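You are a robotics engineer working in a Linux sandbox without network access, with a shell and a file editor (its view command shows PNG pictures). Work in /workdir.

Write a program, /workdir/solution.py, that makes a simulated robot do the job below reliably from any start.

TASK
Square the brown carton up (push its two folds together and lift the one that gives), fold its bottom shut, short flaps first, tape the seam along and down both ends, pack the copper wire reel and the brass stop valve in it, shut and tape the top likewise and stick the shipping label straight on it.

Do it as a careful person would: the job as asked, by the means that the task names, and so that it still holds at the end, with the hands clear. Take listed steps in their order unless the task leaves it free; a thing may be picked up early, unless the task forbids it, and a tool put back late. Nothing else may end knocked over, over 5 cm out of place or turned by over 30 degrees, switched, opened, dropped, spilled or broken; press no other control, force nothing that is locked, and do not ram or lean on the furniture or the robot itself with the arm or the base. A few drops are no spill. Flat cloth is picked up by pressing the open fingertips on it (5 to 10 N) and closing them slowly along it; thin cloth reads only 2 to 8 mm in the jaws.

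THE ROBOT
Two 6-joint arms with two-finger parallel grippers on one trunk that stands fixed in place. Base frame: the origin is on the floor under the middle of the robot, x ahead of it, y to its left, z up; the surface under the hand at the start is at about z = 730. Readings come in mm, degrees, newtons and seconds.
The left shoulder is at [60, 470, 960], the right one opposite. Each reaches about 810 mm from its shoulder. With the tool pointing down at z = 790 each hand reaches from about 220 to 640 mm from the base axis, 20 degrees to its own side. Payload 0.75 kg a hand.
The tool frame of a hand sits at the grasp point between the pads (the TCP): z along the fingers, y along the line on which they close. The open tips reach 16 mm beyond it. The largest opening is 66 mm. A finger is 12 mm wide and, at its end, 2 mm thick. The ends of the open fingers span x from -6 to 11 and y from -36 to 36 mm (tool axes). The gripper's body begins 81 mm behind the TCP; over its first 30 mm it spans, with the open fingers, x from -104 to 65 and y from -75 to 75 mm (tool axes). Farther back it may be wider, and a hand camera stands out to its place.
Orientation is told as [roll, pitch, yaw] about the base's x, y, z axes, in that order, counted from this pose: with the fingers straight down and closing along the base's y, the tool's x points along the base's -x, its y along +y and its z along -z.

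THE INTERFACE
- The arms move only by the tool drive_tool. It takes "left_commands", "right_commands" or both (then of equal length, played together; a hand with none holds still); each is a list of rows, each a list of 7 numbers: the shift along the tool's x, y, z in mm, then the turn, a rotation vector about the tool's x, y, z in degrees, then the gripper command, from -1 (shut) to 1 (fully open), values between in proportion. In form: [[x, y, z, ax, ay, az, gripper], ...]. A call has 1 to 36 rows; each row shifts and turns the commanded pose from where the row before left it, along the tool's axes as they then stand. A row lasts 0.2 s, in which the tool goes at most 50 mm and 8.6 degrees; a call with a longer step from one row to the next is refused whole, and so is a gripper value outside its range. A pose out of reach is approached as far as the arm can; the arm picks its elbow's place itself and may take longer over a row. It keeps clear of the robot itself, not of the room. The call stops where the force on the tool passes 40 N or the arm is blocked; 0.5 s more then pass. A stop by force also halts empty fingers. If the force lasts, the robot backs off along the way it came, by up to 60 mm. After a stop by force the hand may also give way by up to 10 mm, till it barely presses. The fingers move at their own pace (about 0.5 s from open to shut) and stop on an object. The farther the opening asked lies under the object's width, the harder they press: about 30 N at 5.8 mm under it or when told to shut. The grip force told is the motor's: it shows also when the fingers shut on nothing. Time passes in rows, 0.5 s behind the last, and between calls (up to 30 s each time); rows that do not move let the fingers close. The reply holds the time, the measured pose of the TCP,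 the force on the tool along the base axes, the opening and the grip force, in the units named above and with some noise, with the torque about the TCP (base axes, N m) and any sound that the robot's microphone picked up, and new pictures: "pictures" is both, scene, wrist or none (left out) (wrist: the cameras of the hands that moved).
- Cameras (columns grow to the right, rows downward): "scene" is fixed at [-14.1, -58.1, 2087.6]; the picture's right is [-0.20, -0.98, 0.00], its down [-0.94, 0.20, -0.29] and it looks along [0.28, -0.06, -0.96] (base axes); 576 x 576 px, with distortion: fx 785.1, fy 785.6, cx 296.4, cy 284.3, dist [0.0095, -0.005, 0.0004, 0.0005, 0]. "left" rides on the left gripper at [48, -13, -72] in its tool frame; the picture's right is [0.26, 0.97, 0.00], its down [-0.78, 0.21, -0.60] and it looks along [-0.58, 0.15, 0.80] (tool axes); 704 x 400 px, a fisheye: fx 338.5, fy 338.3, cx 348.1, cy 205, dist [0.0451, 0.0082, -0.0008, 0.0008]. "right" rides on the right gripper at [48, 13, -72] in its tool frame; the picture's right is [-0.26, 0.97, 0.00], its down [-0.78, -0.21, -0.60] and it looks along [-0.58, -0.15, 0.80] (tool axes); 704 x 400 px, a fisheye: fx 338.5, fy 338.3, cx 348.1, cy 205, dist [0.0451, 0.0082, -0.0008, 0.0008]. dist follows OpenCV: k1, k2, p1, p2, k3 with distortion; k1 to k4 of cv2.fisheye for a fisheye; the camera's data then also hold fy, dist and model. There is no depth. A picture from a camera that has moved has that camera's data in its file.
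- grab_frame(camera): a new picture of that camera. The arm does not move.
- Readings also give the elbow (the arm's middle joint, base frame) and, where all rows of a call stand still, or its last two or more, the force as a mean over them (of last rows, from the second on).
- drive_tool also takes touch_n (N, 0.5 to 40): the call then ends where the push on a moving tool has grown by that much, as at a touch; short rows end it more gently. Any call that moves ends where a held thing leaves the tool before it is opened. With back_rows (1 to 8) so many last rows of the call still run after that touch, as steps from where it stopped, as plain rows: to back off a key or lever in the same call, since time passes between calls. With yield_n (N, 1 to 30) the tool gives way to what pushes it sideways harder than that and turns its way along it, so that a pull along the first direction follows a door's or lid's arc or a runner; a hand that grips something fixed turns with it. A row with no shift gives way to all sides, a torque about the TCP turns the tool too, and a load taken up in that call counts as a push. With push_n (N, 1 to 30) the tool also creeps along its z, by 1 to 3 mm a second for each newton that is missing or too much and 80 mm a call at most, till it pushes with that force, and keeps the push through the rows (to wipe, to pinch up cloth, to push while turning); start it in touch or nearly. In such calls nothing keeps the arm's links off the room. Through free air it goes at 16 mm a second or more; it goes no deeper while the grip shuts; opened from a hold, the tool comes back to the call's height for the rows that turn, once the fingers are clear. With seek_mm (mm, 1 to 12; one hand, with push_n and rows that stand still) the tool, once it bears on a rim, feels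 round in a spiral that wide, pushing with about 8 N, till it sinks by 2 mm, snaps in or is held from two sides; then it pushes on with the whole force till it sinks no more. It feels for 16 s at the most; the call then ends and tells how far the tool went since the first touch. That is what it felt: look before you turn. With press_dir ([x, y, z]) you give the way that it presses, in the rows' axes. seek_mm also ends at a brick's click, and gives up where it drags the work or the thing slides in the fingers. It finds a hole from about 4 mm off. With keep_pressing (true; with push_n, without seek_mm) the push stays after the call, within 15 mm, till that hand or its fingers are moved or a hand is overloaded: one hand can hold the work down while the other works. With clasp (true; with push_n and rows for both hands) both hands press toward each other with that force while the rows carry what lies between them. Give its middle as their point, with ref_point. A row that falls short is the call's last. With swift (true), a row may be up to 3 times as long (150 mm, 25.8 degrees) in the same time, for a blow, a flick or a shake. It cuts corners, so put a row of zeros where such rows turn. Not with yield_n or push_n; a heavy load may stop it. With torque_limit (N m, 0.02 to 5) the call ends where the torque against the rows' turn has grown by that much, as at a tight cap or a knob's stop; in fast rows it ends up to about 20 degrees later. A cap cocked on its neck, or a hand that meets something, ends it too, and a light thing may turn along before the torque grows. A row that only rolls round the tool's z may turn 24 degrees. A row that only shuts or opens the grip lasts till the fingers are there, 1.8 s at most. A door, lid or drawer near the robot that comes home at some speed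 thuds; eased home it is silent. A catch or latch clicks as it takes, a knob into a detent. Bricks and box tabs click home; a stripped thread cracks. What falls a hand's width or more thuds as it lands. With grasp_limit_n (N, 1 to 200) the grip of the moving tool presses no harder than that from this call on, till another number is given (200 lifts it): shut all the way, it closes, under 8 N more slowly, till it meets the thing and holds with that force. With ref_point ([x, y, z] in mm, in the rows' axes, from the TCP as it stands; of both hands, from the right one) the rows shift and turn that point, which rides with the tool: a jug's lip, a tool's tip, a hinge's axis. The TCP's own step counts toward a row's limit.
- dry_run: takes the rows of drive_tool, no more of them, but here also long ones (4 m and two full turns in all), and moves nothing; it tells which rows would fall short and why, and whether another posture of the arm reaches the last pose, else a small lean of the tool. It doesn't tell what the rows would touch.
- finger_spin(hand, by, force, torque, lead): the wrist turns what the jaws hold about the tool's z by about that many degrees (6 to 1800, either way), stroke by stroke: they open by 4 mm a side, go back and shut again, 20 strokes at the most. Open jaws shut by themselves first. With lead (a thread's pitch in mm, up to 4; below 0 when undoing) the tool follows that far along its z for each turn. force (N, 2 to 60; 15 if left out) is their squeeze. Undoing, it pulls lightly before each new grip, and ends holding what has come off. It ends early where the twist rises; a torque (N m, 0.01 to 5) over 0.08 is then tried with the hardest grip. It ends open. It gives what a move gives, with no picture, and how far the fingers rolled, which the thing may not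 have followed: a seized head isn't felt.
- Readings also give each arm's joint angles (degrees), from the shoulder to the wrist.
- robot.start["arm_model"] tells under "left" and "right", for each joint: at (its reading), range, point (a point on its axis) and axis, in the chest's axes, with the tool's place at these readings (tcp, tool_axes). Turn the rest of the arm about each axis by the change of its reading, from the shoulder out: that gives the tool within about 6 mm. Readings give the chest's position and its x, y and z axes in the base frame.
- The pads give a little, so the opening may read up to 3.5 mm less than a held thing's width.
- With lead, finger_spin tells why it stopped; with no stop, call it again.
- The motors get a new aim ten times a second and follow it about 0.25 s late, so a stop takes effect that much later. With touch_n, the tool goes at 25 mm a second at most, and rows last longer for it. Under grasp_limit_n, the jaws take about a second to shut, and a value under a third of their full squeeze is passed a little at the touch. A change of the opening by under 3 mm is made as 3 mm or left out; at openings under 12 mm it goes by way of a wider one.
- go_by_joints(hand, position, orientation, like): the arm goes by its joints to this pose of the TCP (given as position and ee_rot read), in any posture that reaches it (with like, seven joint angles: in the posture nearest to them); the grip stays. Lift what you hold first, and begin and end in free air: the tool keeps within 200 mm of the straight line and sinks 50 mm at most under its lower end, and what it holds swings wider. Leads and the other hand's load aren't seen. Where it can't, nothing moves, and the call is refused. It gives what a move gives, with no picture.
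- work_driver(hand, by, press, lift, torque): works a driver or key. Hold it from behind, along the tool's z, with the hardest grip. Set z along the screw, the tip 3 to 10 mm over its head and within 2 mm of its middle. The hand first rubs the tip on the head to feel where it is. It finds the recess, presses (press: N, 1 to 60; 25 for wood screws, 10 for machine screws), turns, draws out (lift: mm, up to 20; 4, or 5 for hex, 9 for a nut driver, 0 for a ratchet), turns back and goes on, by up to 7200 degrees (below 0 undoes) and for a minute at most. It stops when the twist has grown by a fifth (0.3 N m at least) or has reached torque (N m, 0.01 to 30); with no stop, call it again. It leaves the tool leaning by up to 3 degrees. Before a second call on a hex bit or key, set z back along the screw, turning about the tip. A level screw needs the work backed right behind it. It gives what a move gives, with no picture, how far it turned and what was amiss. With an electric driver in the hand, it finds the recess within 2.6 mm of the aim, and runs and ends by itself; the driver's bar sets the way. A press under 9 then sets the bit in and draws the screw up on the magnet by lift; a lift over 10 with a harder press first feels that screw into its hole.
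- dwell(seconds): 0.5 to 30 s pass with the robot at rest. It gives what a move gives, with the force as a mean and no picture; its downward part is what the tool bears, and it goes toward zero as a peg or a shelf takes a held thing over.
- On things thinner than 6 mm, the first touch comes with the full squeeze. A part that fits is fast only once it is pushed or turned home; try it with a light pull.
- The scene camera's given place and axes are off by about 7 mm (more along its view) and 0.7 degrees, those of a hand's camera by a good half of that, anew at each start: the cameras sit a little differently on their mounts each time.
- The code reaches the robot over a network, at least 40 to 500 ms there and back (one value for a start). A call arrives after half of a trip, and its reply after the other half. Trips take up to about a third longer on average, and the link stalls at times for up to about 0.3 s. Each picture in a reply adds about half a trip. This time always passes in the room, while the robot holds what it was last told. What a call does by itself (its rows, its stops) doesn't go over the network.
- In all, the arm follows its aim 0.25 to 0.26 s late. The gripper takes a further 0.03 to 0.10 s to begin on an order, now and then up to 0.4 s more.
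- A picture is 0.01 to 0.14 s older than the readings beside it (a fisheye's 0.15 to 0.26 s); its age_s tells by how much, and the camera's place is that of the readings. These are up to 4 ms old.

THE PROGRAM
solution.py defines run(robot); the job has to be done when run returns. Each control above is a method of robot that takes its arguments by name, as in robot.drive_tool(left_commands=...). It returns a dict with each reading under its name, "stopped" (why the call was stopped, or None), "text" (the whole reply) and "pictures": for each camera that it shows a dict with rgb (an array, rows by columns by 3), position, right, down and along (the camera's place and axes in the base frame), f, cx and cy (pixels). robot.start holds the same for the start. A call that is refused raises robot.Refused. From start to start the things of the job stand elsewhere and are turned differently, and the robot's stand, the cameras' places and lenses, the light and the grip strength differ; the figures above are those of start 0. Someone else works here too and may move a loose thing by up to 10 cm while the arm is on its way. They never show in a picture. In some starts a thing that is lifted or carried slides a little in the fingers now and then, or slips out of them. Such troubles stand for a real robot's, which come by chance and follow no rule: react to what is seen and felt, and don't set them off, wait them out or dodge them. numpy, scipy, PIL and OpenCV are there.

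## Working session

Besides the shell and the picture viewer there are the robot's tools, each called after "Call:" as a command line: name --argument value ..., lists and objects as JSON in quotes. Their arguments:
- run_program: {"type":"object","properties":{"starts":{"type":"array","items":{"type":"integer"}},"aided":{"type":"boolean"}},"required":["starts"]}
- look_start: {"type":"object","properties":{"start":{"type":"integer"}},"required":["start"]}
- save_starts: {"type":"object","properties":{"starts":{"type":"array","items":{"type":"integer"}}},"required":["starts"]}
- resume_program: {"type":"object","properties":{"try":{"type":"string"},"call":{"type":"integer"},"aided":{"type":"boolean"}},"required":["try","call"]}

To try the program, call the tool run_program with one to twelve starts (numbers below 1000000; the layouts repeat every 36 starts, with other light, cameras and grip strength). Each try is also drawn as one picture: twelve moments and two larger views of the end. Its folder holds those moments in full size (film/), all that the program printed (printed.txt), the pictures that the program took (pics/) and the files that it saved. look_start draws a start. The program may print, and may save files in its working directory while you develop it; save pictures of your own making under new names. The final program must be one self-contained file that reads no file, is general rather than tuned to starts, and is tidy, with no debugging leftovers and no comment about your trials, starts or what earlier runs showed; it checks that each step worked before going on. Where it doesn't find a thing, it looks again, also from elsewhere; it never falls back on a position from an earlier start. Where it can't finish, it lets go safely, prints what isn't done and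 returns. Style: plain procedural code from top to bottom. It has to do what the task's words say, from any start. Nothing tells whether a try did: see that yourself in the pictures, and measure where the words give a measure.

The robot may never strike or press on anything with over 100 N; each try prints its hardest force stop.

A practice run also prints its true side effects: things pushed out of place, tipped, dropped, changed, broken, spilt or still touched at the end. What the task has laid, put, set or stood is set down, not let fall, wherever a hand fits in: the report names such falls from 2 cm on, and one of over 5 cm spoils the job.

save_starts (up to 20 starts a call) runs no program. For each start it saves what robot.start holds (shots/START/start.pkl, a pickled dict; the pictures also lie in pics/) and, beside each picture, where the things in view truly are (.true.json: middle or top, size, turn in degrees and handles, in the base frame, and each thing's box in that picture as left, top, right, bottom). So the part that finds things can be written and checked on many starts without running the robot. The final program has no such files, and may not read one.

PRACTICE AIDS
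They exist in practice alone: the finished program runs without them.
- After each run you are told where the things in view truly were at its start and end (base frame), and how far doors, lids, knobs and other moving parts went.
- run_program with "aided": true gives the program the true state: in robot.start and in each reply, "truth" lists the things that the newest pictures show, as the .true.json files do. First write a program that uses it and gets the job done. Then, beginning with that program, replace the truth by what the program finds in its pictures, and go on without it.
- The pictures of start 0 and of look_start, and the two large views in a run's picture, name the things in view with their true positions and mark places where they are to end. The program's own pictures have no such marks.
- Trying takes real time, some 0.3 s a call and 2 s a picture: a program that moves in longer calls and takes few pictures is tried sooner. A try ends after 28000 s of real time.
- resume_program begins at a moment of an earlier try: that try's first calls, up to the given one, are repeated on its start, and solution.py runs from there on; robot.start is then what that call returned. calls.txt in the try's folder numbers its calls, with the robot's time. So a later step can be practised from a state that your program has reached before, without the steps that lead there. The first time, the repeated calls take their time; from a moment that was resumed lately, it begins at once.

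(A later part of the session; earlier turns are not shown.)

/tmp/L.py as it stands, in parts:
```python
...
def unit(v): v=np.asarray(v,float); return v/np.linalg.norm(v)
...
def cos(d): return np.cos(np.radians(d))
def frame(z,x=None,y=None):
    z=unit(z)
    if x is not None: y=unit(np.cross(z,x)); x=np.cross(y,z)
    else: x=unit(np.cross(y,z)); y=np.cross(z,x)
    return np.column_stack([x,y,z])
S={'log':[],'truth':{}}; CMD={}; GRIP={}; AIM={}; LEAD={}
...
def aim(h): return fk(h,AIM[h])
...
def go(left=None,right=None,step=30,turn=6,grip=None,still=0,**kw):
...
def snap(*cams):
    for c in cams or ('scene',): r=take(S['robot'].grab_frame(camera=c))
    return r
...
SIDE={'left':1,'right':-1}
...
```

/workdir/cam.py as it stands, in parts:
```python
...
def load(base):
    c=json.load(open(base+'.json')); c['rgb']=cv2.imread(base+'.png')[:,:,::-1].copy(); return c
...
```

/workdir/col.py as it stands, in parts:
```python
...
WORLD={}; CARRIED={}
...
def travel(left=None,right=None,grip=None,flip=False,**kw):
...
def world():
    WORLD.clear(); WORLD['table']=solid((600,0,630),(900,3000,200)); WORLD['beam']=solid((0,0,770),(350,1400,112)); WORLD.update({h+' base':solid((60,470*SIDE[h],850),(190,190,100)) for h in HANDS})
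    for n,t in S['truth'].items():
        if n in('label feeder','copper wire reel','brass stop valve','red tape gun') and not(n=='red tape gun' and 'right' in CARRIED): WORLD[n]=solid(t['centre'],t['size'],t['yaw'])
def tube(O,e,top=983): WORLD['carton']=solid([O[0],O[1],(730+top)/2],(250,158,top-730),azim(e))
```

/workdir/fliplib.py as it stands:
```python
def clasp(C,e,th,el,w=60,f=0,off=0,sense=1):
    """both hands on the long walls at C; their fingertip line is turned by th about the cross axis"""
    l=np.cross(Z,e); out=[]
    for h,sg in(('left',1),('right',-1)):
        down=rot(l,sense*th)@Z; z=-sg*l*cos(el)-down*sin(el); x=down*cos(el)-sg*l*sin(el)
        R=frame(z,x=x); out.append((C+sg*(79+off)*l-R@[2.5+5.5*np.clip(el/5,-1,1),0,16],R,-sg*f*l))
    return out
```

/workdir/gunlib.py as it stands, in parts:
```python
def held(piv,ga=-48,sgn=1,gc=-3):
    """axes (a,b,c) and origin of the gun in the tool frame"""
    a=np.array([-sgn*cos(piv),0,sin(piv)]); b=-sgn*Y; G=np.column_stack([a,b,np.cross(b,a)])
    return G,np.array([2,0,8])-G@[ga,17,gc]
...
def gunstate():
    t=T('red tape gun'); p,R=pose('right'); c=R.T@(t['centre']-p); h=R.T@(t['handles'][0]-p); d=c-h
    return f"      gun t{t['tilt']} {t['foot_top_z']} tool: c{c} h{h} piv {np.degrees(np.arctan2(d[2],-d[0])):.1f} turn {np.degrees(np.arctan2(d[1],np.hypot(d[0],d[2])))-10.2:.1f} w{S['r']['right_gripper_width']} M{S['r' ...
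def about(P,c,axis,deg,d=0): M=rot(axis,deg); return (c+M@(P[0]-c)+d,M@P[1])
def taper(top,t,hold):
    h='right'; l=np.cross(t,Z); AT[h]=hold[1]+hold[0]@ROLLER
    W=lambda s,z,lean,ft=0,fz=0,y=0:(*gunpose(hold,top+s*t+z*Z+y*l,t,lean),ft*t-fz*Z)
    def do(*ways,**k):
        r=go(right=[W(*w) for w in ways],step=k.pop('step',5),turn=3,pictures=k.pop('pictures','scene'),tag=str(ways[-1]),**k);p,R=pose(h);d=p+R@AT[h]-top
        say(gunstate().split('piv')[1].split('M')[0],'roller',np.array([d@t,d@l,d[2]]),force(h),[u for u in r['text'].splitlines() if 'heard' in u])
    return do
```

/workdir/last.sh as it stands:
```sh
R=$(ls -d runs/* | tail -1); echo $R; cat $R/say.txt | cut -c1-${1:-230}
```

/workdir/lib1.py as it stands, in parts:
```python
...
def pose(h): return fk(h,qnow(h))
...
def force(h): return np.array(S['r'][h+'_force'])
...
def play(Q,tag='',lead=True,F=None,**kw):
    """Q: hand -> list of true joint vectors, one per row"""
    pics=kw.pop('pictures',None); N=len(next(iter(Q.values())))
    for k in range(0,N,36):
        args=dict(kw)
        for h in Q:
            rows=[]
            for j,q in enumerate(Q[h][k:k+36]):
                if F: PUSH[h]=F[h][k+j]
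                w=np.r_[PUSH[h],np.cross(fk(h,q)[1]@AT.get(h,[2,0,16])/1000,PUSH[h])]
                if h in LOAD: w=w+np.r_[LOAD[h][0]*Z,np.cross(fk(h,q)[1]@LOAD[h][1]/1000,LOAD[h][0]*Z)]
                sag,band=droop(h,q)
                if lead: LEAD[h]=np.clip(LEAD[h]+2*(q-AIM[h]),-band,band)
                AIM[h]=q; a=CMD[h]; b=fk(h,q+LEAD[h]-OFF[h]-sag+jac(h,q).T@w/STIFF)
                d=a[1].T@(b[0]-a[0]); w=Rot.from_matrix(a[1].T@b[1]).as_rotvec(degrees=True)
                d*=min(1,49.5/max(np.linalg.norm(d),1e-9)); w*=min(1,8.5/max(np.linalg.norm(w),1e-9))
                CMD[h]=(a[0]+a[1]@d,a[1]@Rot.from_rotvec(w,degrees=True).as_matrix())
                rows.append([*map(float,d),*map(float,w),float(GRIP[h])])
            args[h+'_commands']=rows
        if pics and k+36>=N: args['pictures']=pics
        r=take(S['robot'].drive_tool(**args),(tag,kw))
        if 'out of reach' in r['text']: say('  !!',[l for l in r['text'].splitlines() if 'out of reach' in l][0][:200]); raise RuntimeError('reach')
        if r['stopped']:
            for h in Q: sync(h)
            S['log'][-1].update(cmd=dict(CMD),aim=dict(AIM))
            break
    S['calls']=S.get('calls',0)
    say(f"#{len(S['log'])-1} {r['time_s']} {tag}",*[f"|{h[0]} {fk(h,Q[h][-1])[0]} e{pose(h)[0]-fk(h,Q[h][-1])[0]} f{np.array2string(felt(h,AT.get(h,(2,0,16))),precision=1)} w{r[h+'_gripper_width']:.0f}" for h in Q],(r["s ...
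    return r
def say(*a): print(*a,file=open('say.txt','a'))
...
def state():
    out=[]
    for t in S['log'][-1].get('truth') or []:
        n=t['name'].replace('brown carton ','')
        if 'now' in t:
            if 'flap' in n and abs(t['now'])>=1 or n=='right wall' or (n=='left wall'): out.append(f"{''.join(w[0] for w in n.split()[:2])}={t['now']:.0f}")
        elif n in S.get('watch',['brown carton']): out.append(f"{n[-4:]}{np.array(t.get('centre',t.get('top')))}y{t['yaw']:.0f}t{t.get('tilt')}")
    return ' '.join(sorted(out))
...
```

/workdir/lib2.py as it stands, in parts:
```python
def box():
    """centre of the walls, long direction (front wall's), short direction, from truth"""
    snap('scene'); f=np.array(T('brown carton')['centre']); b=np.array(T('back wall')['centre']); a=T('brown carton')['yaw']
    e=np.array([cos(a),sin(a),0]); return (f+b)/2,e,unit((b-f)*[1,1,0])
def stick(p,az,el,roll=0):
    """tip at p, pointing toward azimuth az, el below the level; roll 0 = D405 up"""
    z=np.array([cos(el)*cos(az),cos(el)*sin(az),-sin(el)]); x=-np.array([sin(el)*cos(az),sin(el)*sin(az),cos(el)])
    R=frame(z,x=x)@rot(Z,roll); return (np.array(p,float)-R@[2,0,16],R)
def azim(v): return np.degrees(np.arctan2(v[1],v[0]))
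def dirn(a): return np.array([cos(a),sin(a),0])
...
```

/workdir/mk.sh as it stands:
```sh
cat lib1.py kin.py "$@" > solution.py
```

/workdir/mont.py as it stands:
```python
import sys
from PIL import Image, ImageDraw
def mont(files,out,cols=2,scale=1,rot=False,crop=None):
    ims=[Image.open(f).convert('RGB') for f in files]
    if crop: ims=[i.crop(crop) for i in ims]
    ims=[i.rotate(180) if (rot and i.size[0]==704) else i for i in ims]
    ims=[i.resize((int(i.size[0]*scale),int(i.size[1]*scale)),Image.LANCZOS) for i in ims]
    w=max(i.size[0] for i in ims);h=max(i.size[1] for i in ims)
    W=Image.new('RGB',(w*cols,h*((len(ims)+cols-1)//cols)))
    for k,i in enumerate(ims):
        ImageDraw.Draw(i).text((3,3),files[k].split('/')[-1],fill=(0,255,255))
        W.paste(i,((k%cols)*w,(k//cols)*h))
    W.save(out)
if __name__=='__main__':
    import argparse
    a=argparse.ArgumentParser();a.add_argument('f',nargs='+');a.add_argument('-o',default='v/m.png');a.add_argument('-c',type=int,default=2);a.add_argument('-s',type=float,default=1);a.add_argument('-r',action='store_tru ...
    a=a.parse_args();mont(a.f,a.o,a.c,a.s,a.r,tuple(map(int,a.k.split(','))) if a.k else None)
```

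```bash
cd /workdir; cat >> fliplib.py <<'E'
def look(h,cam,at,up=Z):
    """tool pose whose camera at cam looks at the point"""
    s=SIDE[h]; C=np.column_stack([[.26*s,.97,0],[-.78,.21*s,-.6],[-.58,.15*s,.8]]); u,_,v=np.linalg.svd(C); C=u@v
    z=unit(np.array(at,float)-cam); R=frame(z,x=np.cross(up,z))@C.T
    return (np.array(cam,float)-R@[48,-13*s,-72],R)
E
cat > e32.py <<'E'
def main(robot):
    O,e,s=box(); h='right'
    if e[0]<0: e=-e
    l=np.cross(Z,e); t=-e; top=O*[1,1,0]+909*Z; hold=held(0,-38,1,-3)
    do=taper(top,-e,hold)
    do((-135,-55,10),(-126.5,-55,10,5),still=3,pictures=None)
    do((-126.5,-10,12,5),pictures=None)
    do((-127,2,14,1),(-124,11,17),(-116,16,20),(-104,16,25),step=3,pictures=None)
    do((-100,12.5,27,0,5),(-60,12.5,35,0,7),(-30,12.5,40,0,7),step=5,pictures=None)
    L=lambda s,y,z,f=0:(*stick(top+s*t+y*l+(z+5)*Z,azim(-l),30),-f*Z)
    go(left=[L(60,-13,8),L(60,20,15),L(20,56,15),L(20,56,0,3),L(20,56,0,16)],step=12)
    do((40,12.5,45,0,7),(100,12.5,45,0,7),step=6,pictures=None)
    do((112,12.5,45,0,4),(122,12.5,45),(132,5,45),(134,-16,45),step=3);snap('left')
    do((126.5,-16,45,-2),(126.5,-16,45,-5),step=3);snap('left')
    do((126.5,-55,45,-5),step=4);snap('left')
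    for ln in(40,35,30,25):
        do((126.5,-55,ln,-5),step=4,pictures=None)
        if 'snap' in S['r']['text']: break
    do((126.5,-55,ln),(160,-55,ln),step=5,pictures=None)
    do((170,40,35),step=15,pictures=None)
    go(left=[L(20,56,10),L(20,150,80)],step=20)
    o=np.array([494,-359,759.]); a=dirn(4); b=np.cross(a,Z)
    R=np.column_stack([a,b,Z])@hold[0].T; P=(o-R@hold[1],R); N=o+141*a+60*b-29*Z
    p,R=aim(h); B=about(P,N,a,90,120*Z)
    go(right=[(p+[60,-120,0],R),(np.array([430,-340,1000.]),R),B],step=25)
    go(right=[about(P,N,a,65,30*Z),about(P,N,a,55,3*Z)],step=12,turn=4)
    LOAD[h]=(2.,np.array([0,0,8.]))
    go(right=[about(P,N,a,k) for k in(40,20,0)],turn=4)
    del LOAD[h],AT[h]
    go(right=P);go(grip={h:.3},still=3);go(right=(P[0]+100*Z,P[1]),pictures='both')
    O,e,s=box(); world(); tube(O,e,909)
    if e[0]<0: e=-e
    travel(right=look(h,O+[-230,-130,60],O+[-112,0,20]),pictures="wrist")
    C=O-22*Z; K=lambda *a,**k:clasp(*a,sense=-1,**k)
    AT['left']=AT['right']=np.array([2.5,0,16])
    travel(*[w[:2] for w in K(C+20*Z,e,0,35,off=40)],grip={'left':.8,'right':.8},pictures='both')
    go(*K(C,e,0,35,off=8),step=10)
    go(*K(C,e,0,35,f=7),step=3,still=2,pictures='scene')
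    go(*K(C+20*Z,e,0,35,f=7),step=6,pictures='scene')
    C=np.array([400,-130,935.])
    go(*K(C,X,0,35,f=7),step=15,pictures='scene')
    for a,b in((0,90),(90,180)):
        W=[K(C,X,th,35*cos(th),f=7) for th in range(a+6,b+1,6)]
        go([w[0] for w in W],[w[1] for w in W],turn=7,pictures='scene')
    C[2]=783+22
    go(*K(C+15*Z,X,180,-35,f=7),step=15,pictures='scene')
    go(*K(C-2*Z,X,180,-35,f=7),step=4,pictures='scene')
    go(*K(C-2*Z,X,180,-35),step=4);go(*K(C+10*Z,X,180,-35,off=50),step=8,pictures='both')
E
sh mk.sh lib2.py col.py gunlib.py fliplib.py e32.py;python3 fake.py 039_start1 -1
```

```text
FAKE
49
lines; last:
#38 306.7  |l [400. -36. 810.] e[ 3. -5.  9.] f[-0.3  0.6  3. ] w59 |r [ 400. -224.  810.] e[5. 2. 4.] f[-0.2 -0.2  2.6] w59  bb=90 fb=83 ft=8 lb=90 lw=90 rb=90 rton[385.   3. 856.]y-173t90 rw=90
#39 308.6  |l [400.  14. 822.] e[ 4. -3. 21.] f[-0.4  0.5  2.9] w59 |r [ 400. -274.  822.] e[ 2.  0. 10.] f[-0.2 -0.2  2.6] w59  bb=90 fb=83 ft=8 lb=90 lw=90 rb=90 rton[385.   3. 856.]y-173t90 rw=90
```

Call:
resume_program --try "runs/039_start1" --call 107 --aided true

```text
start 1: the program ran to its end; ended at 323 s after 39 calls; force stops 4, the hardest at 43 N; side effects: carton back bottom is still touched; carton right bottom is still touched; carton front bottom is still touched; picture: runs/046_start1/film.png
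truly, at the start (base frame, mm): brown carton middle [470.0, 20.0, 732.0], turned -90.0 degrees; copper wire reel middle [317.0, 237.0, 749.0], turned 128.0 degrees; brown carton inside top [425.0, 20.0, 808.0], turned -90.0 degrees; brass stop valve middle [433.0, 316.0, 750.0], turned -51.0 degrees; shipping label middle [565.0, 255.0, 805.0], turned -90.0 degrees; brown carton front bottom flap middle [381.0, 20.0, 732.0], turned to 0.0 degrees (shut 90.0, open 0.0); brown carton left bottom flap middle [385.0, 55.0, 738.0], turned to 0.0 degrees (shut 90.0, open 0.0); brown carton back bottom flap middle [381.0, -130.0, 741.0], turned to 0.0 degrees (shut 90.0, open 0.0); brown carton left wall middle [470.0, 55.0, 738.0], turned to 2.0 degrees (shut 90.0, open 0.0); brown carton back wall middle [470.0, -130.0, 741.0], turned to 178.0 degrees (shut 90.0, open 0.0); terminal block middle [407.0, 433.0, 748.0], turned -90.0 degrees; terminal cover middle [531.0, 436.0, 751.0], turned -90.0 degrees; brown carton left top flap middle [555.0, 55.0, 738.0], turned to 0.0 degrees (shut 90.0, open 0.0); brown carton front top flap middle [559.0, 20.0, 732.0], turned to 0.0 degrees (shut 90.0, open 0.0); shaft cap middle [469.0, 475.0, 746.0], turned -90.0 degrees; label feeder middle [591.0, 255.0, 767.0], turned -90.0 degrees
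truly, at the end (base frame, mm): brown carton middle [471.0, -47.0, 855.0], turned 171.0 degrees; copper wire reel middle [317.0, 237.0, 749.0], turned 128.0 degrees; brown carton inside top [459.0, -122.0, 900.0], turned 171.0 degrees; brass stop valve middle [433.0, 316.0, 750.0], turned -51.0 degrees; shipping label middle [565.0, 255.0, 805.0], turned -90.0 degrees; brown carton back bottom flap middle [452.0, -160.0, 907.0], turned to 90.0 degrees (shut 90.0, open 0.0); brown carton right bottom flap middle [386.0, -111.0, 903.0], turned to 89.9 degrees (shut 90.0, open 0.0); brown carton back wall middle [446.0, -199.0, 856.0], turned to 90.4 degrees (shut 90.0, open 0.0); brown carton front bottom flap middle [465.0, -84.0, 906.0], turned to 90.2 degrees (shut 90.0, open 0.0); brown carton right wall middle [348.0, -105.0, 856.0], turned to 89.6 degrees (shut 90.0, open 0.0); brown carton left bottom flap middle [531.0, -134.0, 903.0], turned to 89.9 degrees (shut 90.0, open 0.0); brown carton back top flap middle [446.0, -199.0, 768.0], turned to 0.5 degrees (shut 90.0, open 0.0); brown carton right top flap middle [347.0, -106.0, 771.0], turned to -0.6 degrees (shut 90.0, open 0.0); brown carton front top flap middle [469.0, -55.0, 767.0], turned to 11.9 degrees (shut 90.0, open 0.0); brown carton left wall middle [569.0, -140.0, 856.0], turned to 89.6 degrees (shut 90.0, open 0.0); brown carton left top flap middle [568.0, -141.0, 771.0], turned to 0.6 degrees (shut 90.0, open 0.0)
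truly, parts that move: brown carton front bottom flap turns from 90 (shut) to 0 (open) degrees: 0 at the start, 0 to 90.3 on the way, 90.2 at the end; brown carton left bottom flap turns from 90 (shut) to 0 (open) degrees: 0 at the start, 0 to 90.4 on the way, 89.9 at the end; brown carton back bottom flap turns from 90 (shut) to 0 (open) degrees: 0 at the start, 0 to 90.4 on the way, 90 at the end; brown carton left wall turns from 90 (shut) to 0 (open) degrees: 2 at the start, 2 to 89.7 on the way, 89.6 at the end; brown carton back wall turns from 90 (shut) to 0 (open) degrees: 178 at the start, 90.3 to 178 on the way, 90.4 at the end; brown carton left top flap turns from 90 (shut) to 0 (open) degrees: 0 at the start, 0 to 0.6 on the way, 0.6 at the end; brown carton front top flap turns from 90 (shut) to 0 (open) degrees: 0 at the start, 0 to 18.7 on the way, 11.9 at the end; brown carton right bottom flap turns from 90 (shut) to 0 (open) degrees: 90 at the start, 89.9 to 90.7 on the way, 89.9 at the end
```

```bash
cd /workdir; sh last.sh 220 | sed 's/lb=90//; s/lw=90//; s/rb=90//; s/rw=90//; s/bb=90//' | tail -n +8; ls runs/046_start1/pics | grep png | tr '\n' ' '
```

```text
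 0.4 turn 0.2 w21.7  roller [-110.   -0.   20.] [11.  3. -6.] []
#5 233.5 (-30, 12.5, 40, 0, 7) |r [ 337.  -87. 1078.] e[ 5. -4. -2.] f[ 0.2 -2.4  8.5] w22   bt=4 fb=90 ft=4    rton[385.  -2. 856.]y-173t90 
 0.7 turn 1.7 w21.7  roller [-36.  -6.  12.] [6. 1. 2.] ['heard: rip, rip, rip, rip']
#6 238.2  |l [366.  -8. 924.] e[1. 1. 2.] f[ 0.9 -1.4 17.4] w0   fb=90 ft=5    rton[385.  -1. 856.]y-173t90 
#7 243.6 (100, 12.5, 45, 0, 7) |r [ 194. -104. 1070.] e[-1. -1. -4.] f[2.5 4.4 3.8] w22   fb=90 ft=17    rton[383.  17. 853.]y-173t89 
 0.6 turn 1.6 w21.7  roller [101.  -2.   9.] [4. 3. 1.] ['heard: rip, snap']
#8 248.7 (134, -16, 45) |r [ 161. -108. 1041.] e[-1.  1. -1.] f[ 0.1  2.3 -0. ] w22   bt=-4 fb=90 ft=18    rton[383.  19. 852.]y-173t89 
 0.2 turn -0.1 w21.7  roller [136.   2. -18.] [ 0. -1.  0.] []
#10 250.5 (126.5, -16, 45, -5) |r [ 168. -107. 1041.] e[3. 1. 1.] f[-6.1 -3.1  3.3] w22   bt=-4 fb=90 ft=18    rton[383.  19. 852.]y-173t89 
 0.4 turn -1.1 w21.7  roller [124.   1. -15.] [-6. -4. -3.] []
#12 253.5 (126.5, -55, 45, -5) |r [ 168. -107. 1002.] e[5. 1. 1.] f[-4.   0.5 -0.3] w22   bt=-4 fb=90 ft=19    rton[383.  19. 852.]y-173t89 
 0.9 turn -2.9 w21.9  roller [121.  -0. -53.] [-3.  0.  0.] []
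#14 255.2 (126.5, -55, 40, -5) |r [ 181. -106. 1011.] e[ 3.  1. -1.] f[-0.2  8.5 -4.8] w22   bt=-4 fb=90 ft=19    rton[383.  19. 852.]y-173t89 
 0.7 turn -3.7 w22.2  roller [119.  -0. -54.] [ -3.  -1. -10.] []
#15 256.7 (126.5, -55, 35, -5) |r [ 195. -104. 1018.] e[0. 2. 1.] f[-0.5 10.1 -4.7] w22   bt=-4 fb=90 ft=19    rton[383.  19. 852.]y-173t89 
 -0.7 turn -3.8 w22.3  roller [120.   2. -51.] [-6.  0. -7.] []
#16 258.2 (126.5, -55, 30, -5) |r [ 210. -102. 1024.] e[-1.  2.  5.] f[-2.4  8.2 -1.4] w22   bt=-4 fb=90 ft=19    rton[383.  19. 852.]y-173t89 
 -1.4 turn -4.5 w22.4  roller [121.   5. -48.] [-10.  -4.   2.] []
#17 259.7 (126.5, -55, 25, -5) |r [ 225. -100. 1028.] e[-4.  3.  7.] f[-3.1  8.1 -1.9] w23   bt=-4 fb=90 ft=19    rton[383.  19. 852.]y-173t89 
 -2.1 turn -4.6 w22.6  roller [124.   8. -47.] [-10.  -2.   3.] []
#18 262.2 (160, -55, 25) |r [ 191. -104. 1028.] e[-0.  0. -2.] f[-0.5  0.6  3.2] w22   bt=-4 fb=90 ft=19    rton[383.  19. 852.]y-173t88 
 -1.3 turn -4.2 w22.3  roller [162.   1. -57.] [ 5.  4. -9.] []
#19 264.3 (170, 40, 35) |r [ 152. -109. 1113.] e[ 0.  1. -1.] f[-0.5  0.6  1.7] w22   bt=-4 fb=90 ft=19    rton[383.  19. 852.]y-173t88 
 -1.1 turn -4.0 w22.3  roller [172.   2.  38.] [ 1.  2. -8.] []
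#20 267.3  |l [ 354.   86. 1004.] e[-0.  1. -0.] f[-0.7  1.1  0.9] w0   fb=90 ft=9    rton[385.   4. 856.]y-173t90 
#21 273.4  |r [ 465. -455.  893.] e[0. 0. 2.] f[ 2.4  0.4 -1.2] w22   fb=90 ft=9    rton[385.   4. 856.]y-173t90 
#22 276.1  |r [ 462. -425.  788.] e[-0.  1.  2.] f[-0.3 -0.3  1.5] w22   fb=90 ft=9    rton[385.   4. 856.]y-173t90 
#23 279.8  |r [ 459. -378.  764.] e[-0. -2. -1.] f[ 1.1 -0.4  1.3] w22   fb=90 ft=9    rton[385.   4. 856.]y-173t90 
#24 280.6  |r [ 459. -378.  764.] e[ 0. -2. -2.] f[ 1.9 -0.3 -2.5] w22   fb=90 ft=9    rton[385.   4. 856.]y-173t90 
#25 282.7  |r [ 459. -378.  764.] e[ 0. -2. -2.] f[ 1.1 -0.6 -0.9] w43   fb=90 ft=9    rton[385.   4. 856.]y-173t90 
#26 284.2  |r [ 459. -378.  864.] e[-1.  1. -1.] f[  3.2   0.9 -11.5] w43   fb=90 ft=9   rton[385.   4. 856.]y-173t90 
#28 289.1  |r [ 221. -140.  893.] e[ 0. -0. -4.] f[1.  2.1 2.6] w43   fb=90 ft=9    rton[385.   4. 856.]y-173t90 
#29 296.0  |l [377.  63. 857.] e[ 0. -0. -0.] f[0.  0.4 2. ] w59 |r [ 411. -208.  857.] e[-1. -0. -2.] f[-1.3 -1.4  0.6] w60   fb=90 ft=9    rton[385.   4. 856.]y-173t90 
#30 297.7  |l [381.  31. 837.] e[-1.  1. -2.] f[-2.   3.5  5.7] w59 |r [ 407. -176.  837.] e[-1.  1. -2.] f[-0.3 -0.1 -0.4] w60   fb=90 ft=9    rton[385.   4. 856.]y-173t90 
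#31 299.4  |l [382.  23. 837.] e[-2.  0. -2.] f[-0.9  7.2  3. ] w59 |r [ 406. -168.  837.] e[-0.  1. -2.] f[ 1.  -6.9  0.2] w60   fb=90 ft=8    rton[385.   5. 856.]y-173t90 
#32 300.9  |l [382.  23. 857.] e[-2.  0. -2.] f[-3.2 10.4 -0.6] w59 |r [ 406. -168.  857.] e[ 1.  1. -2.] f[ 4.7 -3.4 -2.6] w60   fb=90 ft=8    rton[385.   5. 856.]y-173t90 
#33 303.1  |l [400. -33. 938.] e[-19. -14.   3.] f[ 1.1 -2.2 -0.5] w59 |r [ 400. -227.  938.] e[-7. 14. -1.] f[ 3.2  3.8 -3.6] w60   fb=90 ft=8    rton[397. -35. 856.]y-177t90 
#34 307.3  |l [403. -35. 935.] e[-20. -13.  14.] f[-2.  2.  6.] w58 |r [ 402. -225.  935.] e[-4.  7. -1.] f[ 1.7 -1.1 -1.1] w60   bt=1 fb=90 ft=7    rton[430. -47. 856.]y178t90 
#35 311.6  |l [400. -36. 942.] e[-18. -12.   2.] f[-1.6  3.3  1.7] w59 |r [ 400. -224.  942.] e[-8. 14.  1.] f[ 0.8  0.8 -2.5] w60   bt=2 fb=90 ft=8    rton[469. -53. 856.]y171t90 
#36 313.6  |l [400. -36. 827.] e[-14. -26.  96.] f[ 0. -0.  0.] w59 |r [ 400. -224.  827.] e[ 1. 30. 94.] f[0. 0. 0.] w60 stopped in row 7 (right hand): the force on the tool passed its limit   bt=-5 fb=90 ft=16 lb=
#37 316.7  |l [400. -36. 810.] e[-15. -29. 112.] f[ 0. -0.  0.] w59 |r [ 400. -224.  810.] e[  4.  32. 109.] f[0. 0. 0.] w60 stopped in row 12 (right hand): the force on the tool passed its limit  bt=-7 fb=90 ft=19 
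#38 319.8  |l [400. -36. 810.] e[-14. -31. 112.] f[ 0. -0.  0.] w59 |r [ 400. -224.  810.] e[  7.  31. 107.] f[-0. -0.  0.] w60 stopped in row 12 (right hand): the force on the tool passed its limit  bt=-6 fb=90 ft=
#39 322.4  |l [400.  14. 822.] e[-12. -63. 101.] f[ 0. -0.  0.] w59 |r [ 400. -274.  822.] e[ 7. 70. 94.] f[ 0. -0. -0.] w60 stopped in row 10 (right hand): the force on the tool passed its limit  fb=90 ft=12  
144_right.png 144_scene.png 145_scene.png 153_scene.png 154_left.png 155_scene.png 156_left.png 157_scene.png 158_left.png 173_right.png 173_scene.png 174_scene.png 175_right.png 176_left.png 176_right.png 176_scene.png 178_scene.png 179_scene.png 180_scene.png 181_scene.png 182_scene.png 183_scene.png 184_scene.png 186_left.png 186_right.png 186_scene.png 
```

```bash
cd /workdir; P=runs/046_start1/pics; python3 mont.py $P/154_left.png $P/175_right.png $P/176_left.png $P/176_right.png -r -c 2; python3 mont.py $P/153_scene.png $P/174_scene.png $P/178_scene.png $P/179_scene.png $P/180_scene.png $P/181_scene.png -c 3 -k 200,100,500,420 -s 1.5 -o v/m2.png
```

```text
(no output)
```

View /workdir/v/m.png

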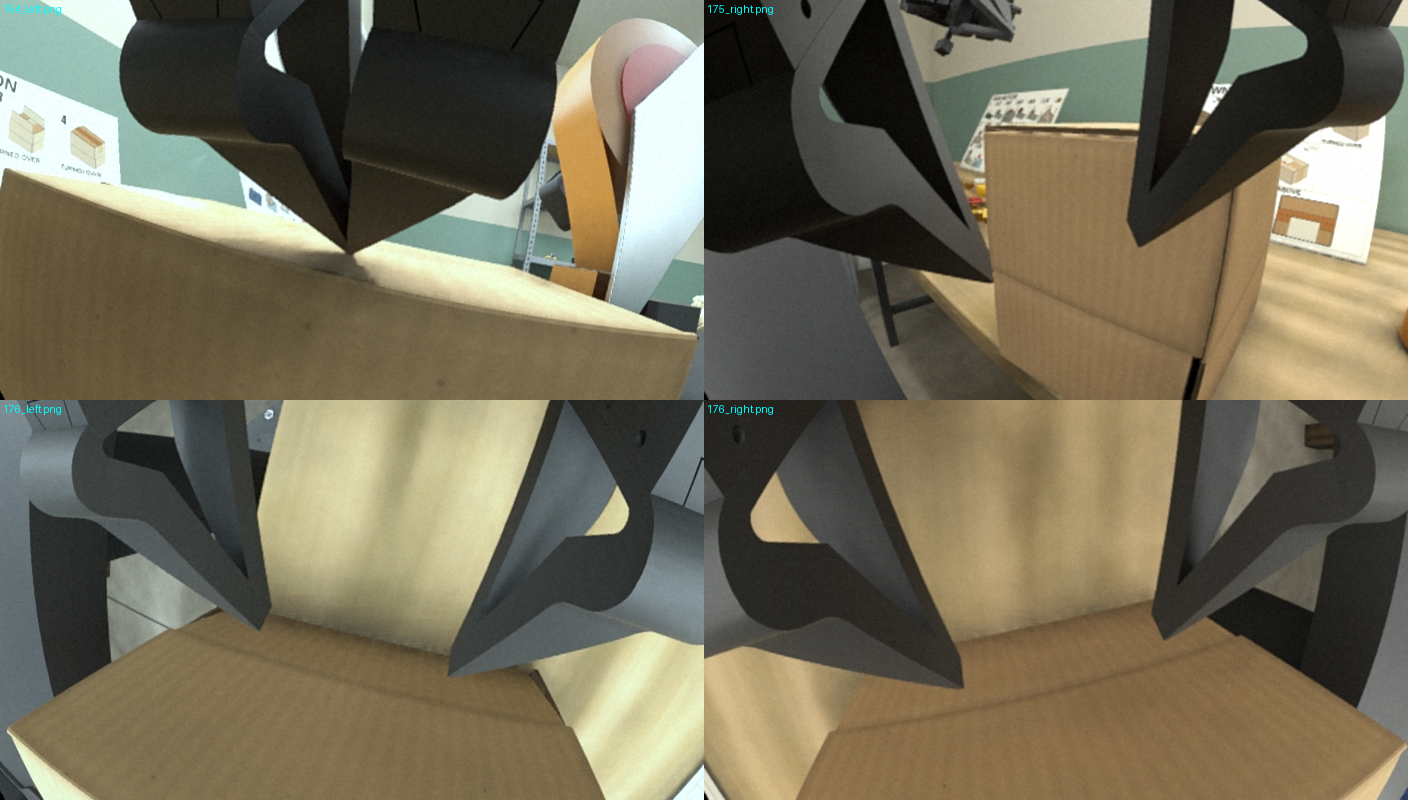

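View /workdir/v/m2.png

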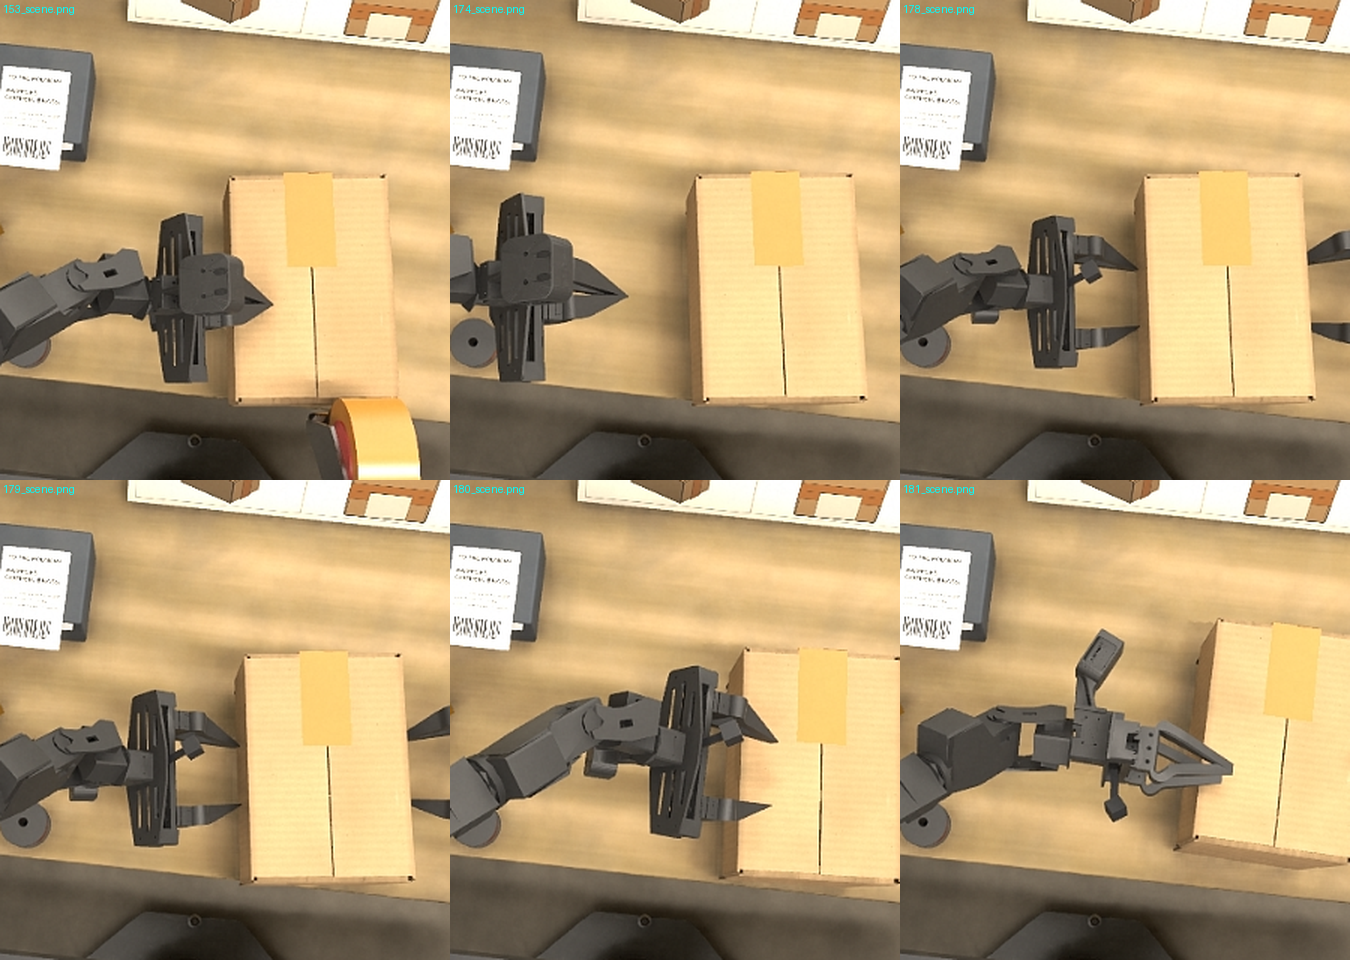

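```bash
cd /workdir; python3 - <<'E'
import pickle,numpy as np
for run in('041','043','046'):
    L=pickle.load(open(f'runs/{run}_start1/log.pkl','rb'))
    for i,r in enumerate(L):
        if 'snap' in r.get('text',''):
            print(run,i,r['what']);print('\n'.join(l[:260] for l in r['text'].splitlines() if not l.startswith(('left','chest','truth','picture'))));print([k for k in r if k not in('text',)])
            break
E
sed -n 1,40p runs/043_start1/say.txt | cut -c1-150 | grep -v "^#" | tail -12
```

```text
041 7 ('(-150, 50, 30)', {})
time_s: 228.0
right_position: [528.9, -54.2, 1051.2]
right_ee_rot: [74.6, 80.9, -7.9]
right_force: [-8.0, -4.8, -5.3]
right_ft_torque: [0.04, 0.13, -0.11]
right_gripper_width: 21.7
right_gripper_force: 33.0
right_joint angles: [23.8, 43.6, 0.0, 61.2, 92.0, 73.5, 66.4]
right_elbow: [289.0, -368.9, 1136.1]
right joints allow a turn about the tool's z of: [110.0, -240.0]
heard: snap
stops so far: 1, the hardest at 40 N
stopped in row 5 (right hand): the force on the tool passed its limit at 40 N (the readings are from after the stop); the commanded pose is now the measured one
['stopped', 'time_s', 'left_position', 'left_ee_rot', 'left_force', 'left_ft_torque', 'left_gripper_width', 'left_gripper_force', 'left_joint angles', 'left_elbow', 'right_position', 'right_ee_rot', 'right_force', 'right_ft_torque', 'right_gripper_width', 'right_gripper_force', 'right_joint angles', 'right_elbow', "right joints allow a turn about the tool's z of", 'chest position', 'chest axes', 'heard', 'stops so far', 'stopped in row 5 (right hand)', 'truth', 'cmd', 'aim', 'push', 'grip', 'lead', 'load', 'what', 'v', 'pics']
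043 17 ('(-150, 50, 30)', {})
time_s: 251.2
right_position: [532.2, -53.6, 1050.8]
right_ee_rot: [73.8, 81.2, -8.6]
right_force: [-9.1, -3.2, -3.9]
right_ft_torque: [0.03, 0.17, -0.15]
right_gripper_width: 21.7
right_gripper_force: 32.4
right_joint angles: [23.7, 44.5, 0.0, 59.5, 91.6, 73.6, 67.5]
right_elbow: [291.0, -367.8, 1132.1]
right joints allow a turn about the tool's z of: [100.0, -240.0]
heard: snap
stops so far: 1, the hardest at 40 N
stopped in row 4 (right hand): the force on the tool passed its limit at 40 N (the readings are from after the stop); the commanded pose is now the measured one
['stopped', 'time_s', 'left_position', 'left_ee_rot', 'left_force', 'left_ft_torque', 'left_gripper_width', 'left_gripper_force', 'left_joint angles', 'left_elbow', 'right_position', 'right_ee_rot', 'right_force', 'right_ft_torque', 'right_gripper_width', 'right_gripper_force', 'right_joint angles', 'right_elbow', "right joints allow a turn about the tool's z of", 'chest position', 'chest axes', 'heard', 'stops so far', 'stopped in row 4 (right hand)', 'truth', 'cmd', 'aim', 'push', 'grip', 'lead', 'load', 'what', 'v', 'pics']
046 7 ('(100, 12.5, 45, 0, 7)', {})
time_s: 243.6
right_position: [190.6, -102.9, 1062.2]
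right_ee_rot: [88.1, 46.9, 6.0]
right_force: [4.5, 3.3, 1.3]
right_ft_torque: [0.12, -0.57, 0.22]
right_gripper_width: 21.7
right_gripper_force: 33.0
right_joint angles: [47.2, -10.1, 0.0, 141.7, 118.0, 60.4, -1.8]
right_elbow: [64.1, -465.8, 1266.1]
right joints allow a turn about the tool's z of: [170.0, -170.0]
heard: rip, snap
['stopped', 'time_s', 'left_position', 'left_ee_rot', 'left_force', 'left_ft_torque', 'left_gripper_width', 'left_gripper_force', 'left_joint angles', 'left_elbow', 'right_position', 'right_ee_rot', 'right_force', 'right_ft_torque', 'right_gripper_width', 'right_gripper_force', 'right_joint angles', 'right_elbow', "right joints allow a turn about the tool's z of", 'chest position', 'chest axes', 'heard', 'truth', 'cmd', 'aim', 'push', 'grip', 'lead', 'load', 'what', 'v', 'pics']
 0.8 turn 0.2 w21.7  roller [-149.    2.  -54.] [-10.  -3.  -3.] []
 0.2 turn 1.8 w21.7  roller [-121.    3.  -58.] [16.  6. -7.] []
 0.6 turn 1.5 w21.7  roller [-120.    4.  -18.] [  8.   1. -10.] ['heard: rip']
 0.8 turn 0.8 w21.7  roller [-148.    1.   13.] [-11.  -4.  -5.] []
 0.3 turn 0.5 w21.7  roller [-148.    1.   31.] [-5. -2. -7.] []
 0.1 turn 0.4 w21.7  roller [-148.    2.   50.] [-3. -2. -7.] []
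 0.1 turn 0.5 w21.7  roller [-148.    1.   48.] [11.  5. -5.] []
 0.7 turn 0.2 w21.7  roller [-149.    2.   12.] [-11.  -5.  -5.] []
 0.6 turn 0.4 w21.7  roller [-141.   -0.  -33.] [-9. -3. -4.] ['heard: snap']
 -0.0 turn -0.1 w21.7  roller [-155.    2.   18.] [-10.  -4.  -5.] []
 -0.1 turn 0.5 w21.7  roller [-146.    2.  -11.] [12.  5. -5.] []
 0.5 turn 0.6 w21.7  roller [-142.    1.  -33.] [10.  4. -6.] []
```

```bash
cd /workdir; python3 - <<'E'
s=open('gunlib.py').read()
a=s.index('        r=go(right=[W(*w)')
s=s[:a]+'''        S['quiet']=1;r=go(right=[W(*w) for w in ways],step=k.pop('step',5),turn=k.pop('turn',3),pictures=k.pop('pictures','scene'),**k);p,R=pose(h);d=p+R@AT[h]-top;S['quiet']=0
        say(f"#{len(S['log'])-1}",ways[-1],'at',np.array([d@t,d@l,d[2]]),'F',force(h),gunstate().split('piv')[1].split('M')[0],r.get('heard',''),(r['stopped'] or '')[:30],state())
    return do
'''
open('gunlib.py','w').write(s)
s=open('lib1.py').read()
s=s.replace('''    say(f"#{len(S['log'])-1} {r['time_s']} {tag}"''','''    if not S.get('quiet'): say(f"#{len(S['log'])-1} {r['time_s']} {tag}"''')
s=s.replace('''if 'flap' in n and abs(t['now'])>=1 or n=='right wall' or (n=='left wall'): out''','''if ('flap' in n and abs(t['now'])>=2 or n=='left wall') and abs(t['now']-90)>1.5: out''')
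s=s.replace('''(r["stopped"] or "")[:70],state())''','''(r["stopped"] or "")[:70],r.get('heard',''),state())''')
open('lib1.py','w').write(s)
E
cat > e33.py <<'E'
def main(robot):
    O,e,s=box(); h='right'
    if e[0]<0: e=-e
    l=np.cross(Z,e); t=-e; top=O*[1,1,0]+909*Z; hold=held(0,-38,1,-3)
    do=taper(top,-e,hold)
    do((-135,-55,10),(-126.5,-55,10,5),still=3,pictures=None)
    do((-126.5,-10,12,5),pictures=None)
    do((-127,2,14,1),(-124,11,17),(-116,16,20),(-104,16,25),step=3,pictures=None)
    do((-100,12.5,27,0,5),(-60,12.5,35,0,7),(-30,12.5,40,0,7),step=5)
    L=lambda s,y,z,f=0:(*stick(top+s*t+y*l+(z+5)*Z,azim(-l),30),-f*Z)
    go(left=[L(60,-13,8),L(60,60,25),L(20,90,25)],step=15)
    do((40,12.5,45,0,7),(100,12.5,45,0,7),step=6)
    go(left=[L(-30,60,25),L(-30,0,15),L(-30,0,0,3),L(-30,0,0,14)],step=12,pictures='scene')
    do((112,12.5,50,0,4),(122,12.5,55),(132,5,55),(134,-16,55),step=3)
    do((126.5,-16,55,-2),(126.5,-16,55,-6),step=3)
    do((126.5,-55,55,-6),step=4)
    for ln in(45,40,35,30,25,20):
        do((126.5,-55,ln,-6),step=4,pictures=None)
        if 'snap' in S['r']['text']: break
    do((126.5,-55,ln),(160,-55,ln),step=5,pictures=None)
    do((170,40,35),step=15,pictures=None)
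    go(left=[L(-30,0,10),L(-30,150,80)],step=20)
    p,R=aim(h); go(right=[(p+[60,-120,0],R),(np.array([430,-340,1000.]),R)],step=25)
    world(); tube(O,e,909); WORLD.pop('red tape gun')
    travel(left=look('left',O+[-230,130,60],O+[-112,0,20]),grip={'left':1},pictures="both")
E
sh mk.sh lib2.py col.py gunlib.py fliplib.py e33.py;python3 fake.py 039_start1 -1
```

```text
FAKE
22
lines; last:
#21 275.6  |r [ 430. -340. 1000.] e[ 3. -1. 11.] f[-2.  -0.7  6.6] w0   fb=83 ft=8 rton[385.   3. 856.]y-173t90
#22 279.3  |l [221.  -6. 893.] e[-1. -1.  2.] f[-0.5  1.3  4.7] w66   fb=83 ft=8 rton[385.   3. 856.]y-173t90
```

Call:
resume_program --try "runs/039_start1" --call 107 --aided true

```text
start 1: the program ran to its end; ended at 277 s after 17 calls; force stops 0; side effects: carton gun is still touched; picture: runs/047_start1/film.png
truly, at the start (base frame, mm): brown carton middle [470.0, 20.0, 732.0], turned -90.0 degrees; copper wire reel middle [317.0, 237.0, 749.0], turned 128.0 degrees; brown carton inside top [425.0, 20.0, 808.0], turned -90.0 degrees; brass stop valve middle [433.0, 316.0, 750.0], turned -51.0 degrees; shipping label middle [565.0, 255.0, 805.0], turned -90.0 degrees; brown carton front bottom flap middle [381.0, 20.0, 732.0], turned to 0.0 degrees (shut 90.0, open 0.0); brown carton left bottom flap middle [385.0, 55.0, 738.0], turned to 0.0 degrees (shut 90.0, open 0.0); brown carton back bottom flap middle [381.0, -130.0, 741.0], turned to 0.0 degrees (shut 90.0, open 0.0); brown carton left wall middle [470.0, 55.0, 738.0], turned to 2.0 degrees (shut 90.0, open 0.0); brown carton back wall middle [470.0, -130.0, 741.0], turned to 178.0 degrees (shut 90.0, open 0.0); terminal block middle [407.0, 433.0, 748.0], turned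 -90.0 degrees; terminal cover middle [531.0, 436.0, 751.0], turned -90.0 degrees; brown carton left top flap middle [555.0, 55.0, 738.0], turned to 0.0 degrees (shut 90.0, open 0.0); brown carton front top flap middle [559.0, 20.0, 732.0], turned to 0.0 degrees (shut 90.0, open 0.0); shaft cap middle [469.0, 475.0, 746.0], turned -90.0 degrees; label feeder middle [591.0, 255.0, 767.0], turned -90.0 degrees
truly, at the end (base frame, mm): brown carton middle [386.0, -5.0, 856.0], turned -173.0 degrees; copper wire reel middle [317.0, 237.0, 749.0], turned 128.0 degrees; brown carton inside top [395.0, -81.0, 901.0], turned -173.0 degrees; brass stop valve middle [433.0, 316.0, 750.0], turned -51.0 degrees; shipping label middle [565.0, 255.0, 805.0], turned -90.0 degrees; red tape gun middle [465.0, -338.0, 973.0], turned 8.0 degrees; brown carton right wall middle [284.0, -95.0, 856.0], turned to 89.6 degrees (shut 90.0, open 0.0); brown carton right bottom flap middle [322.0, -91.0, 903.0], turned to 90.7 degrees (shut 90.0, open 0.0); brown carton right top flap middle [284.0, -95.0, 772.0], turned to -0.0 degrees (shut 90.0, open 0.0); brown carton front bottom flap middle [391.0, -43.0, 907.0], turned to 90.4 degrees (shut 90.0, open 0.0); brown carton front top flap middle [386.0, -6.0, 768.0], turned to 2.0 degrees (shut 90.0, open 0.0); brown carton back bottom flap middle [399.0, -120.0, 907.0], turned to 90.2 degrees (shut 90.0, open 0.0); brown carton back wall middle [404.0, -158.0, 856.0], turned to 90.4 degrees (shut 90.0, open 0.0); brown carton left bottom flap middle [468.0, -72.0, 903.0], turned to 90.6 degrees (shut 90.0, open 0.0); brown carton back top flap middle [404.0, -156.0, 768.0], turned to 1.9 degrees (shut 90.0, open 0.0); brown carton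 left wall middle [506.0, -68.0, 856.0], turned to 89.6 degrees (shut 90.0, open 0.0)
truly, parts that move: brown carton front bottom flap turns from 90 (shut) to 0 (open) degrees: 0 at the start, 0 to 90.4 on the way, 90.4 at the end; brown carton left bottom flap turns from 90 (shut) to 0 (open) degrees: 0 at the start, 0 to 90.9 on the way, 90.6 at the end; brown carton back bottom flap turns from 90 (shut) to 0 (open) degrees: 0 at the start, 0 to 90.4 on the way, 90.2 at the end; brown carton left wall turns from 90 (shut) to 0 (open) degrees: 2 at the start, 2 to 89.6 on the way, 89.6 at the end; brown carton back wall turns from 90 (shut) to 0 (open) degrees: 178 at the start, 90.4 to 178 on the way, 90.4 at the end; brown carton left top flap turns from 90 (shut) to 0 (open) degrees: 0 at the start, 0 to 0 on the way, 0 at the end; brown carton front top flap turns from 90 (shut) to 0 (open) degrees: 0 at the start, 0 to 8.2 on the way, 2 at the end; brown carton right bottom flap turns from 90 (shut) to 0 (open) degrees: 90 at the start, 90 to 91.1 on the way, 90.7 at the end
```

```bash
cd /workdir; sh last.sh 190; P=$(ls -d runs/* | tail -1)/pics; python3 mont.py $(ls $P/*_left.png | tail -1) $(ls $P/*_scene.png | tail -1) -r
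```

```text
runs/047_start1
resumed from /workdir/runs/039_start1/log.pkl
#2 (-126.5, -55, 10, 5) at [-120.    3.  -59.] F [12.  4. -8.]  0.2 turn 1.7 w21.8    fb=83 ft=8 rton[385.   3. 856.]y-173t90
#3 (-126.5, -10, 12, 5) at [-120.    5.  -12.] F [10.  3. -8.]  0.3 turn 1.7 w21.8  rip  fb=83 ft=8 rton[385.   3. 856.]y-173t90
#4 (-104, 16, 25) at [-111.   -0.   20.] F [11.  3. -6.]  0.3 turn 0.4 w21.7    fb=83 ft=8 rton[385.   3. 856.]y-173t90
#5 (-30, 12.5, 40, 0, 7) at [-36.  -6.  12.] F [6. 1. 2.]  0.6 turn 0.7 w21.7  rip, rip, rip, rip  bt=3 ft=5 rton[385.  -2. 856.]y-173t90
#6 237.0  |l [362.  26. 949.] e[-0.  1. -3.] f[ 2.7 -4.2  1.9] w0   bt=3 ft=5 rton[385.  -2. 856.]y-173t90
#7 (100, 12.5, 45, 0, 7) at [99. -2. 11.] F [4. 3. 1.]  0.6 turn 0.6 w21.7  rip, rip, rip, rip  ft=5 rton[385.  -2. 856.]y-173t90
#8 246.7  |l [422. -57. 924.] e[-1. -0.  2.] f[ 0.9 -1.4 16.7] w0   bt=3 ft=5 rton[385.  -2. 856.]y-173t90
#9 (134, -16, 55) at [136.   1. -17.] F [ 1.  1. -0.]  0.5 turn 0.5 w21.7    bt=3 ft=5 rton[385.  -2. 856.]y-173t90
#10 (126.5, -16, 55, -6) at [120.  -1. -15.] F [-6. -3. -2.]  -0.2 turn -3.4 w22.1  rip  bt=3 ft=5 rton[385.  -2. 856.]y-173t90
#11 (126.5, -55, 55, -6) at [119.  -2. -53.] F [-4.  0.  0.]  0.1 turn -3.9 w22.2  rip  bt=3 ft=5 rton[386.  -2. 856.]y-173t90
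#12 (126.5, -55, 45, -6) at [115.  -2. -51.] F [ -4.  -0. -10.]  0.5 turn -4.6 w22.6  snap  bt=3 ft=5 rton[386.  -1. 856.]y-173t90
#13 (160, -55, 45) at [162.   1. -58.] F [ 3.  4. -9.]  0.7 turn -5.1 w22.6    bt=3 ft=5 rton[386.  -1. 856.]y-173t90
#14 (170, 40, 35) at [173.   2.  39.] F [ 1.  1. -9.]  0.8 turn -5.1 w22.6    bt=3 ft=5 rton[386.  -1. 856.]y-173t90
#15 268.7  |l [ 404.   92. 1004.] e[-1. -1. -2.] f[ 5.4 -7.7 -5.2] w0   ft=2 rton[386.  -5. 856.]y-173t90
#16 272.8  |r [ 430. -340. 1000.] e[-1. -3. -0.] f[ 0.2 -0.9  1.3] w23   ft=2 rton[386.  -5. 856.]y-173t90
#17 276.7  |l [221.  -6. 893.] e[-3.  3. -2.] f[-1.6  3.7  1.4] w66   ft=2 rton[386.  -5. 856.]y-173t90
```

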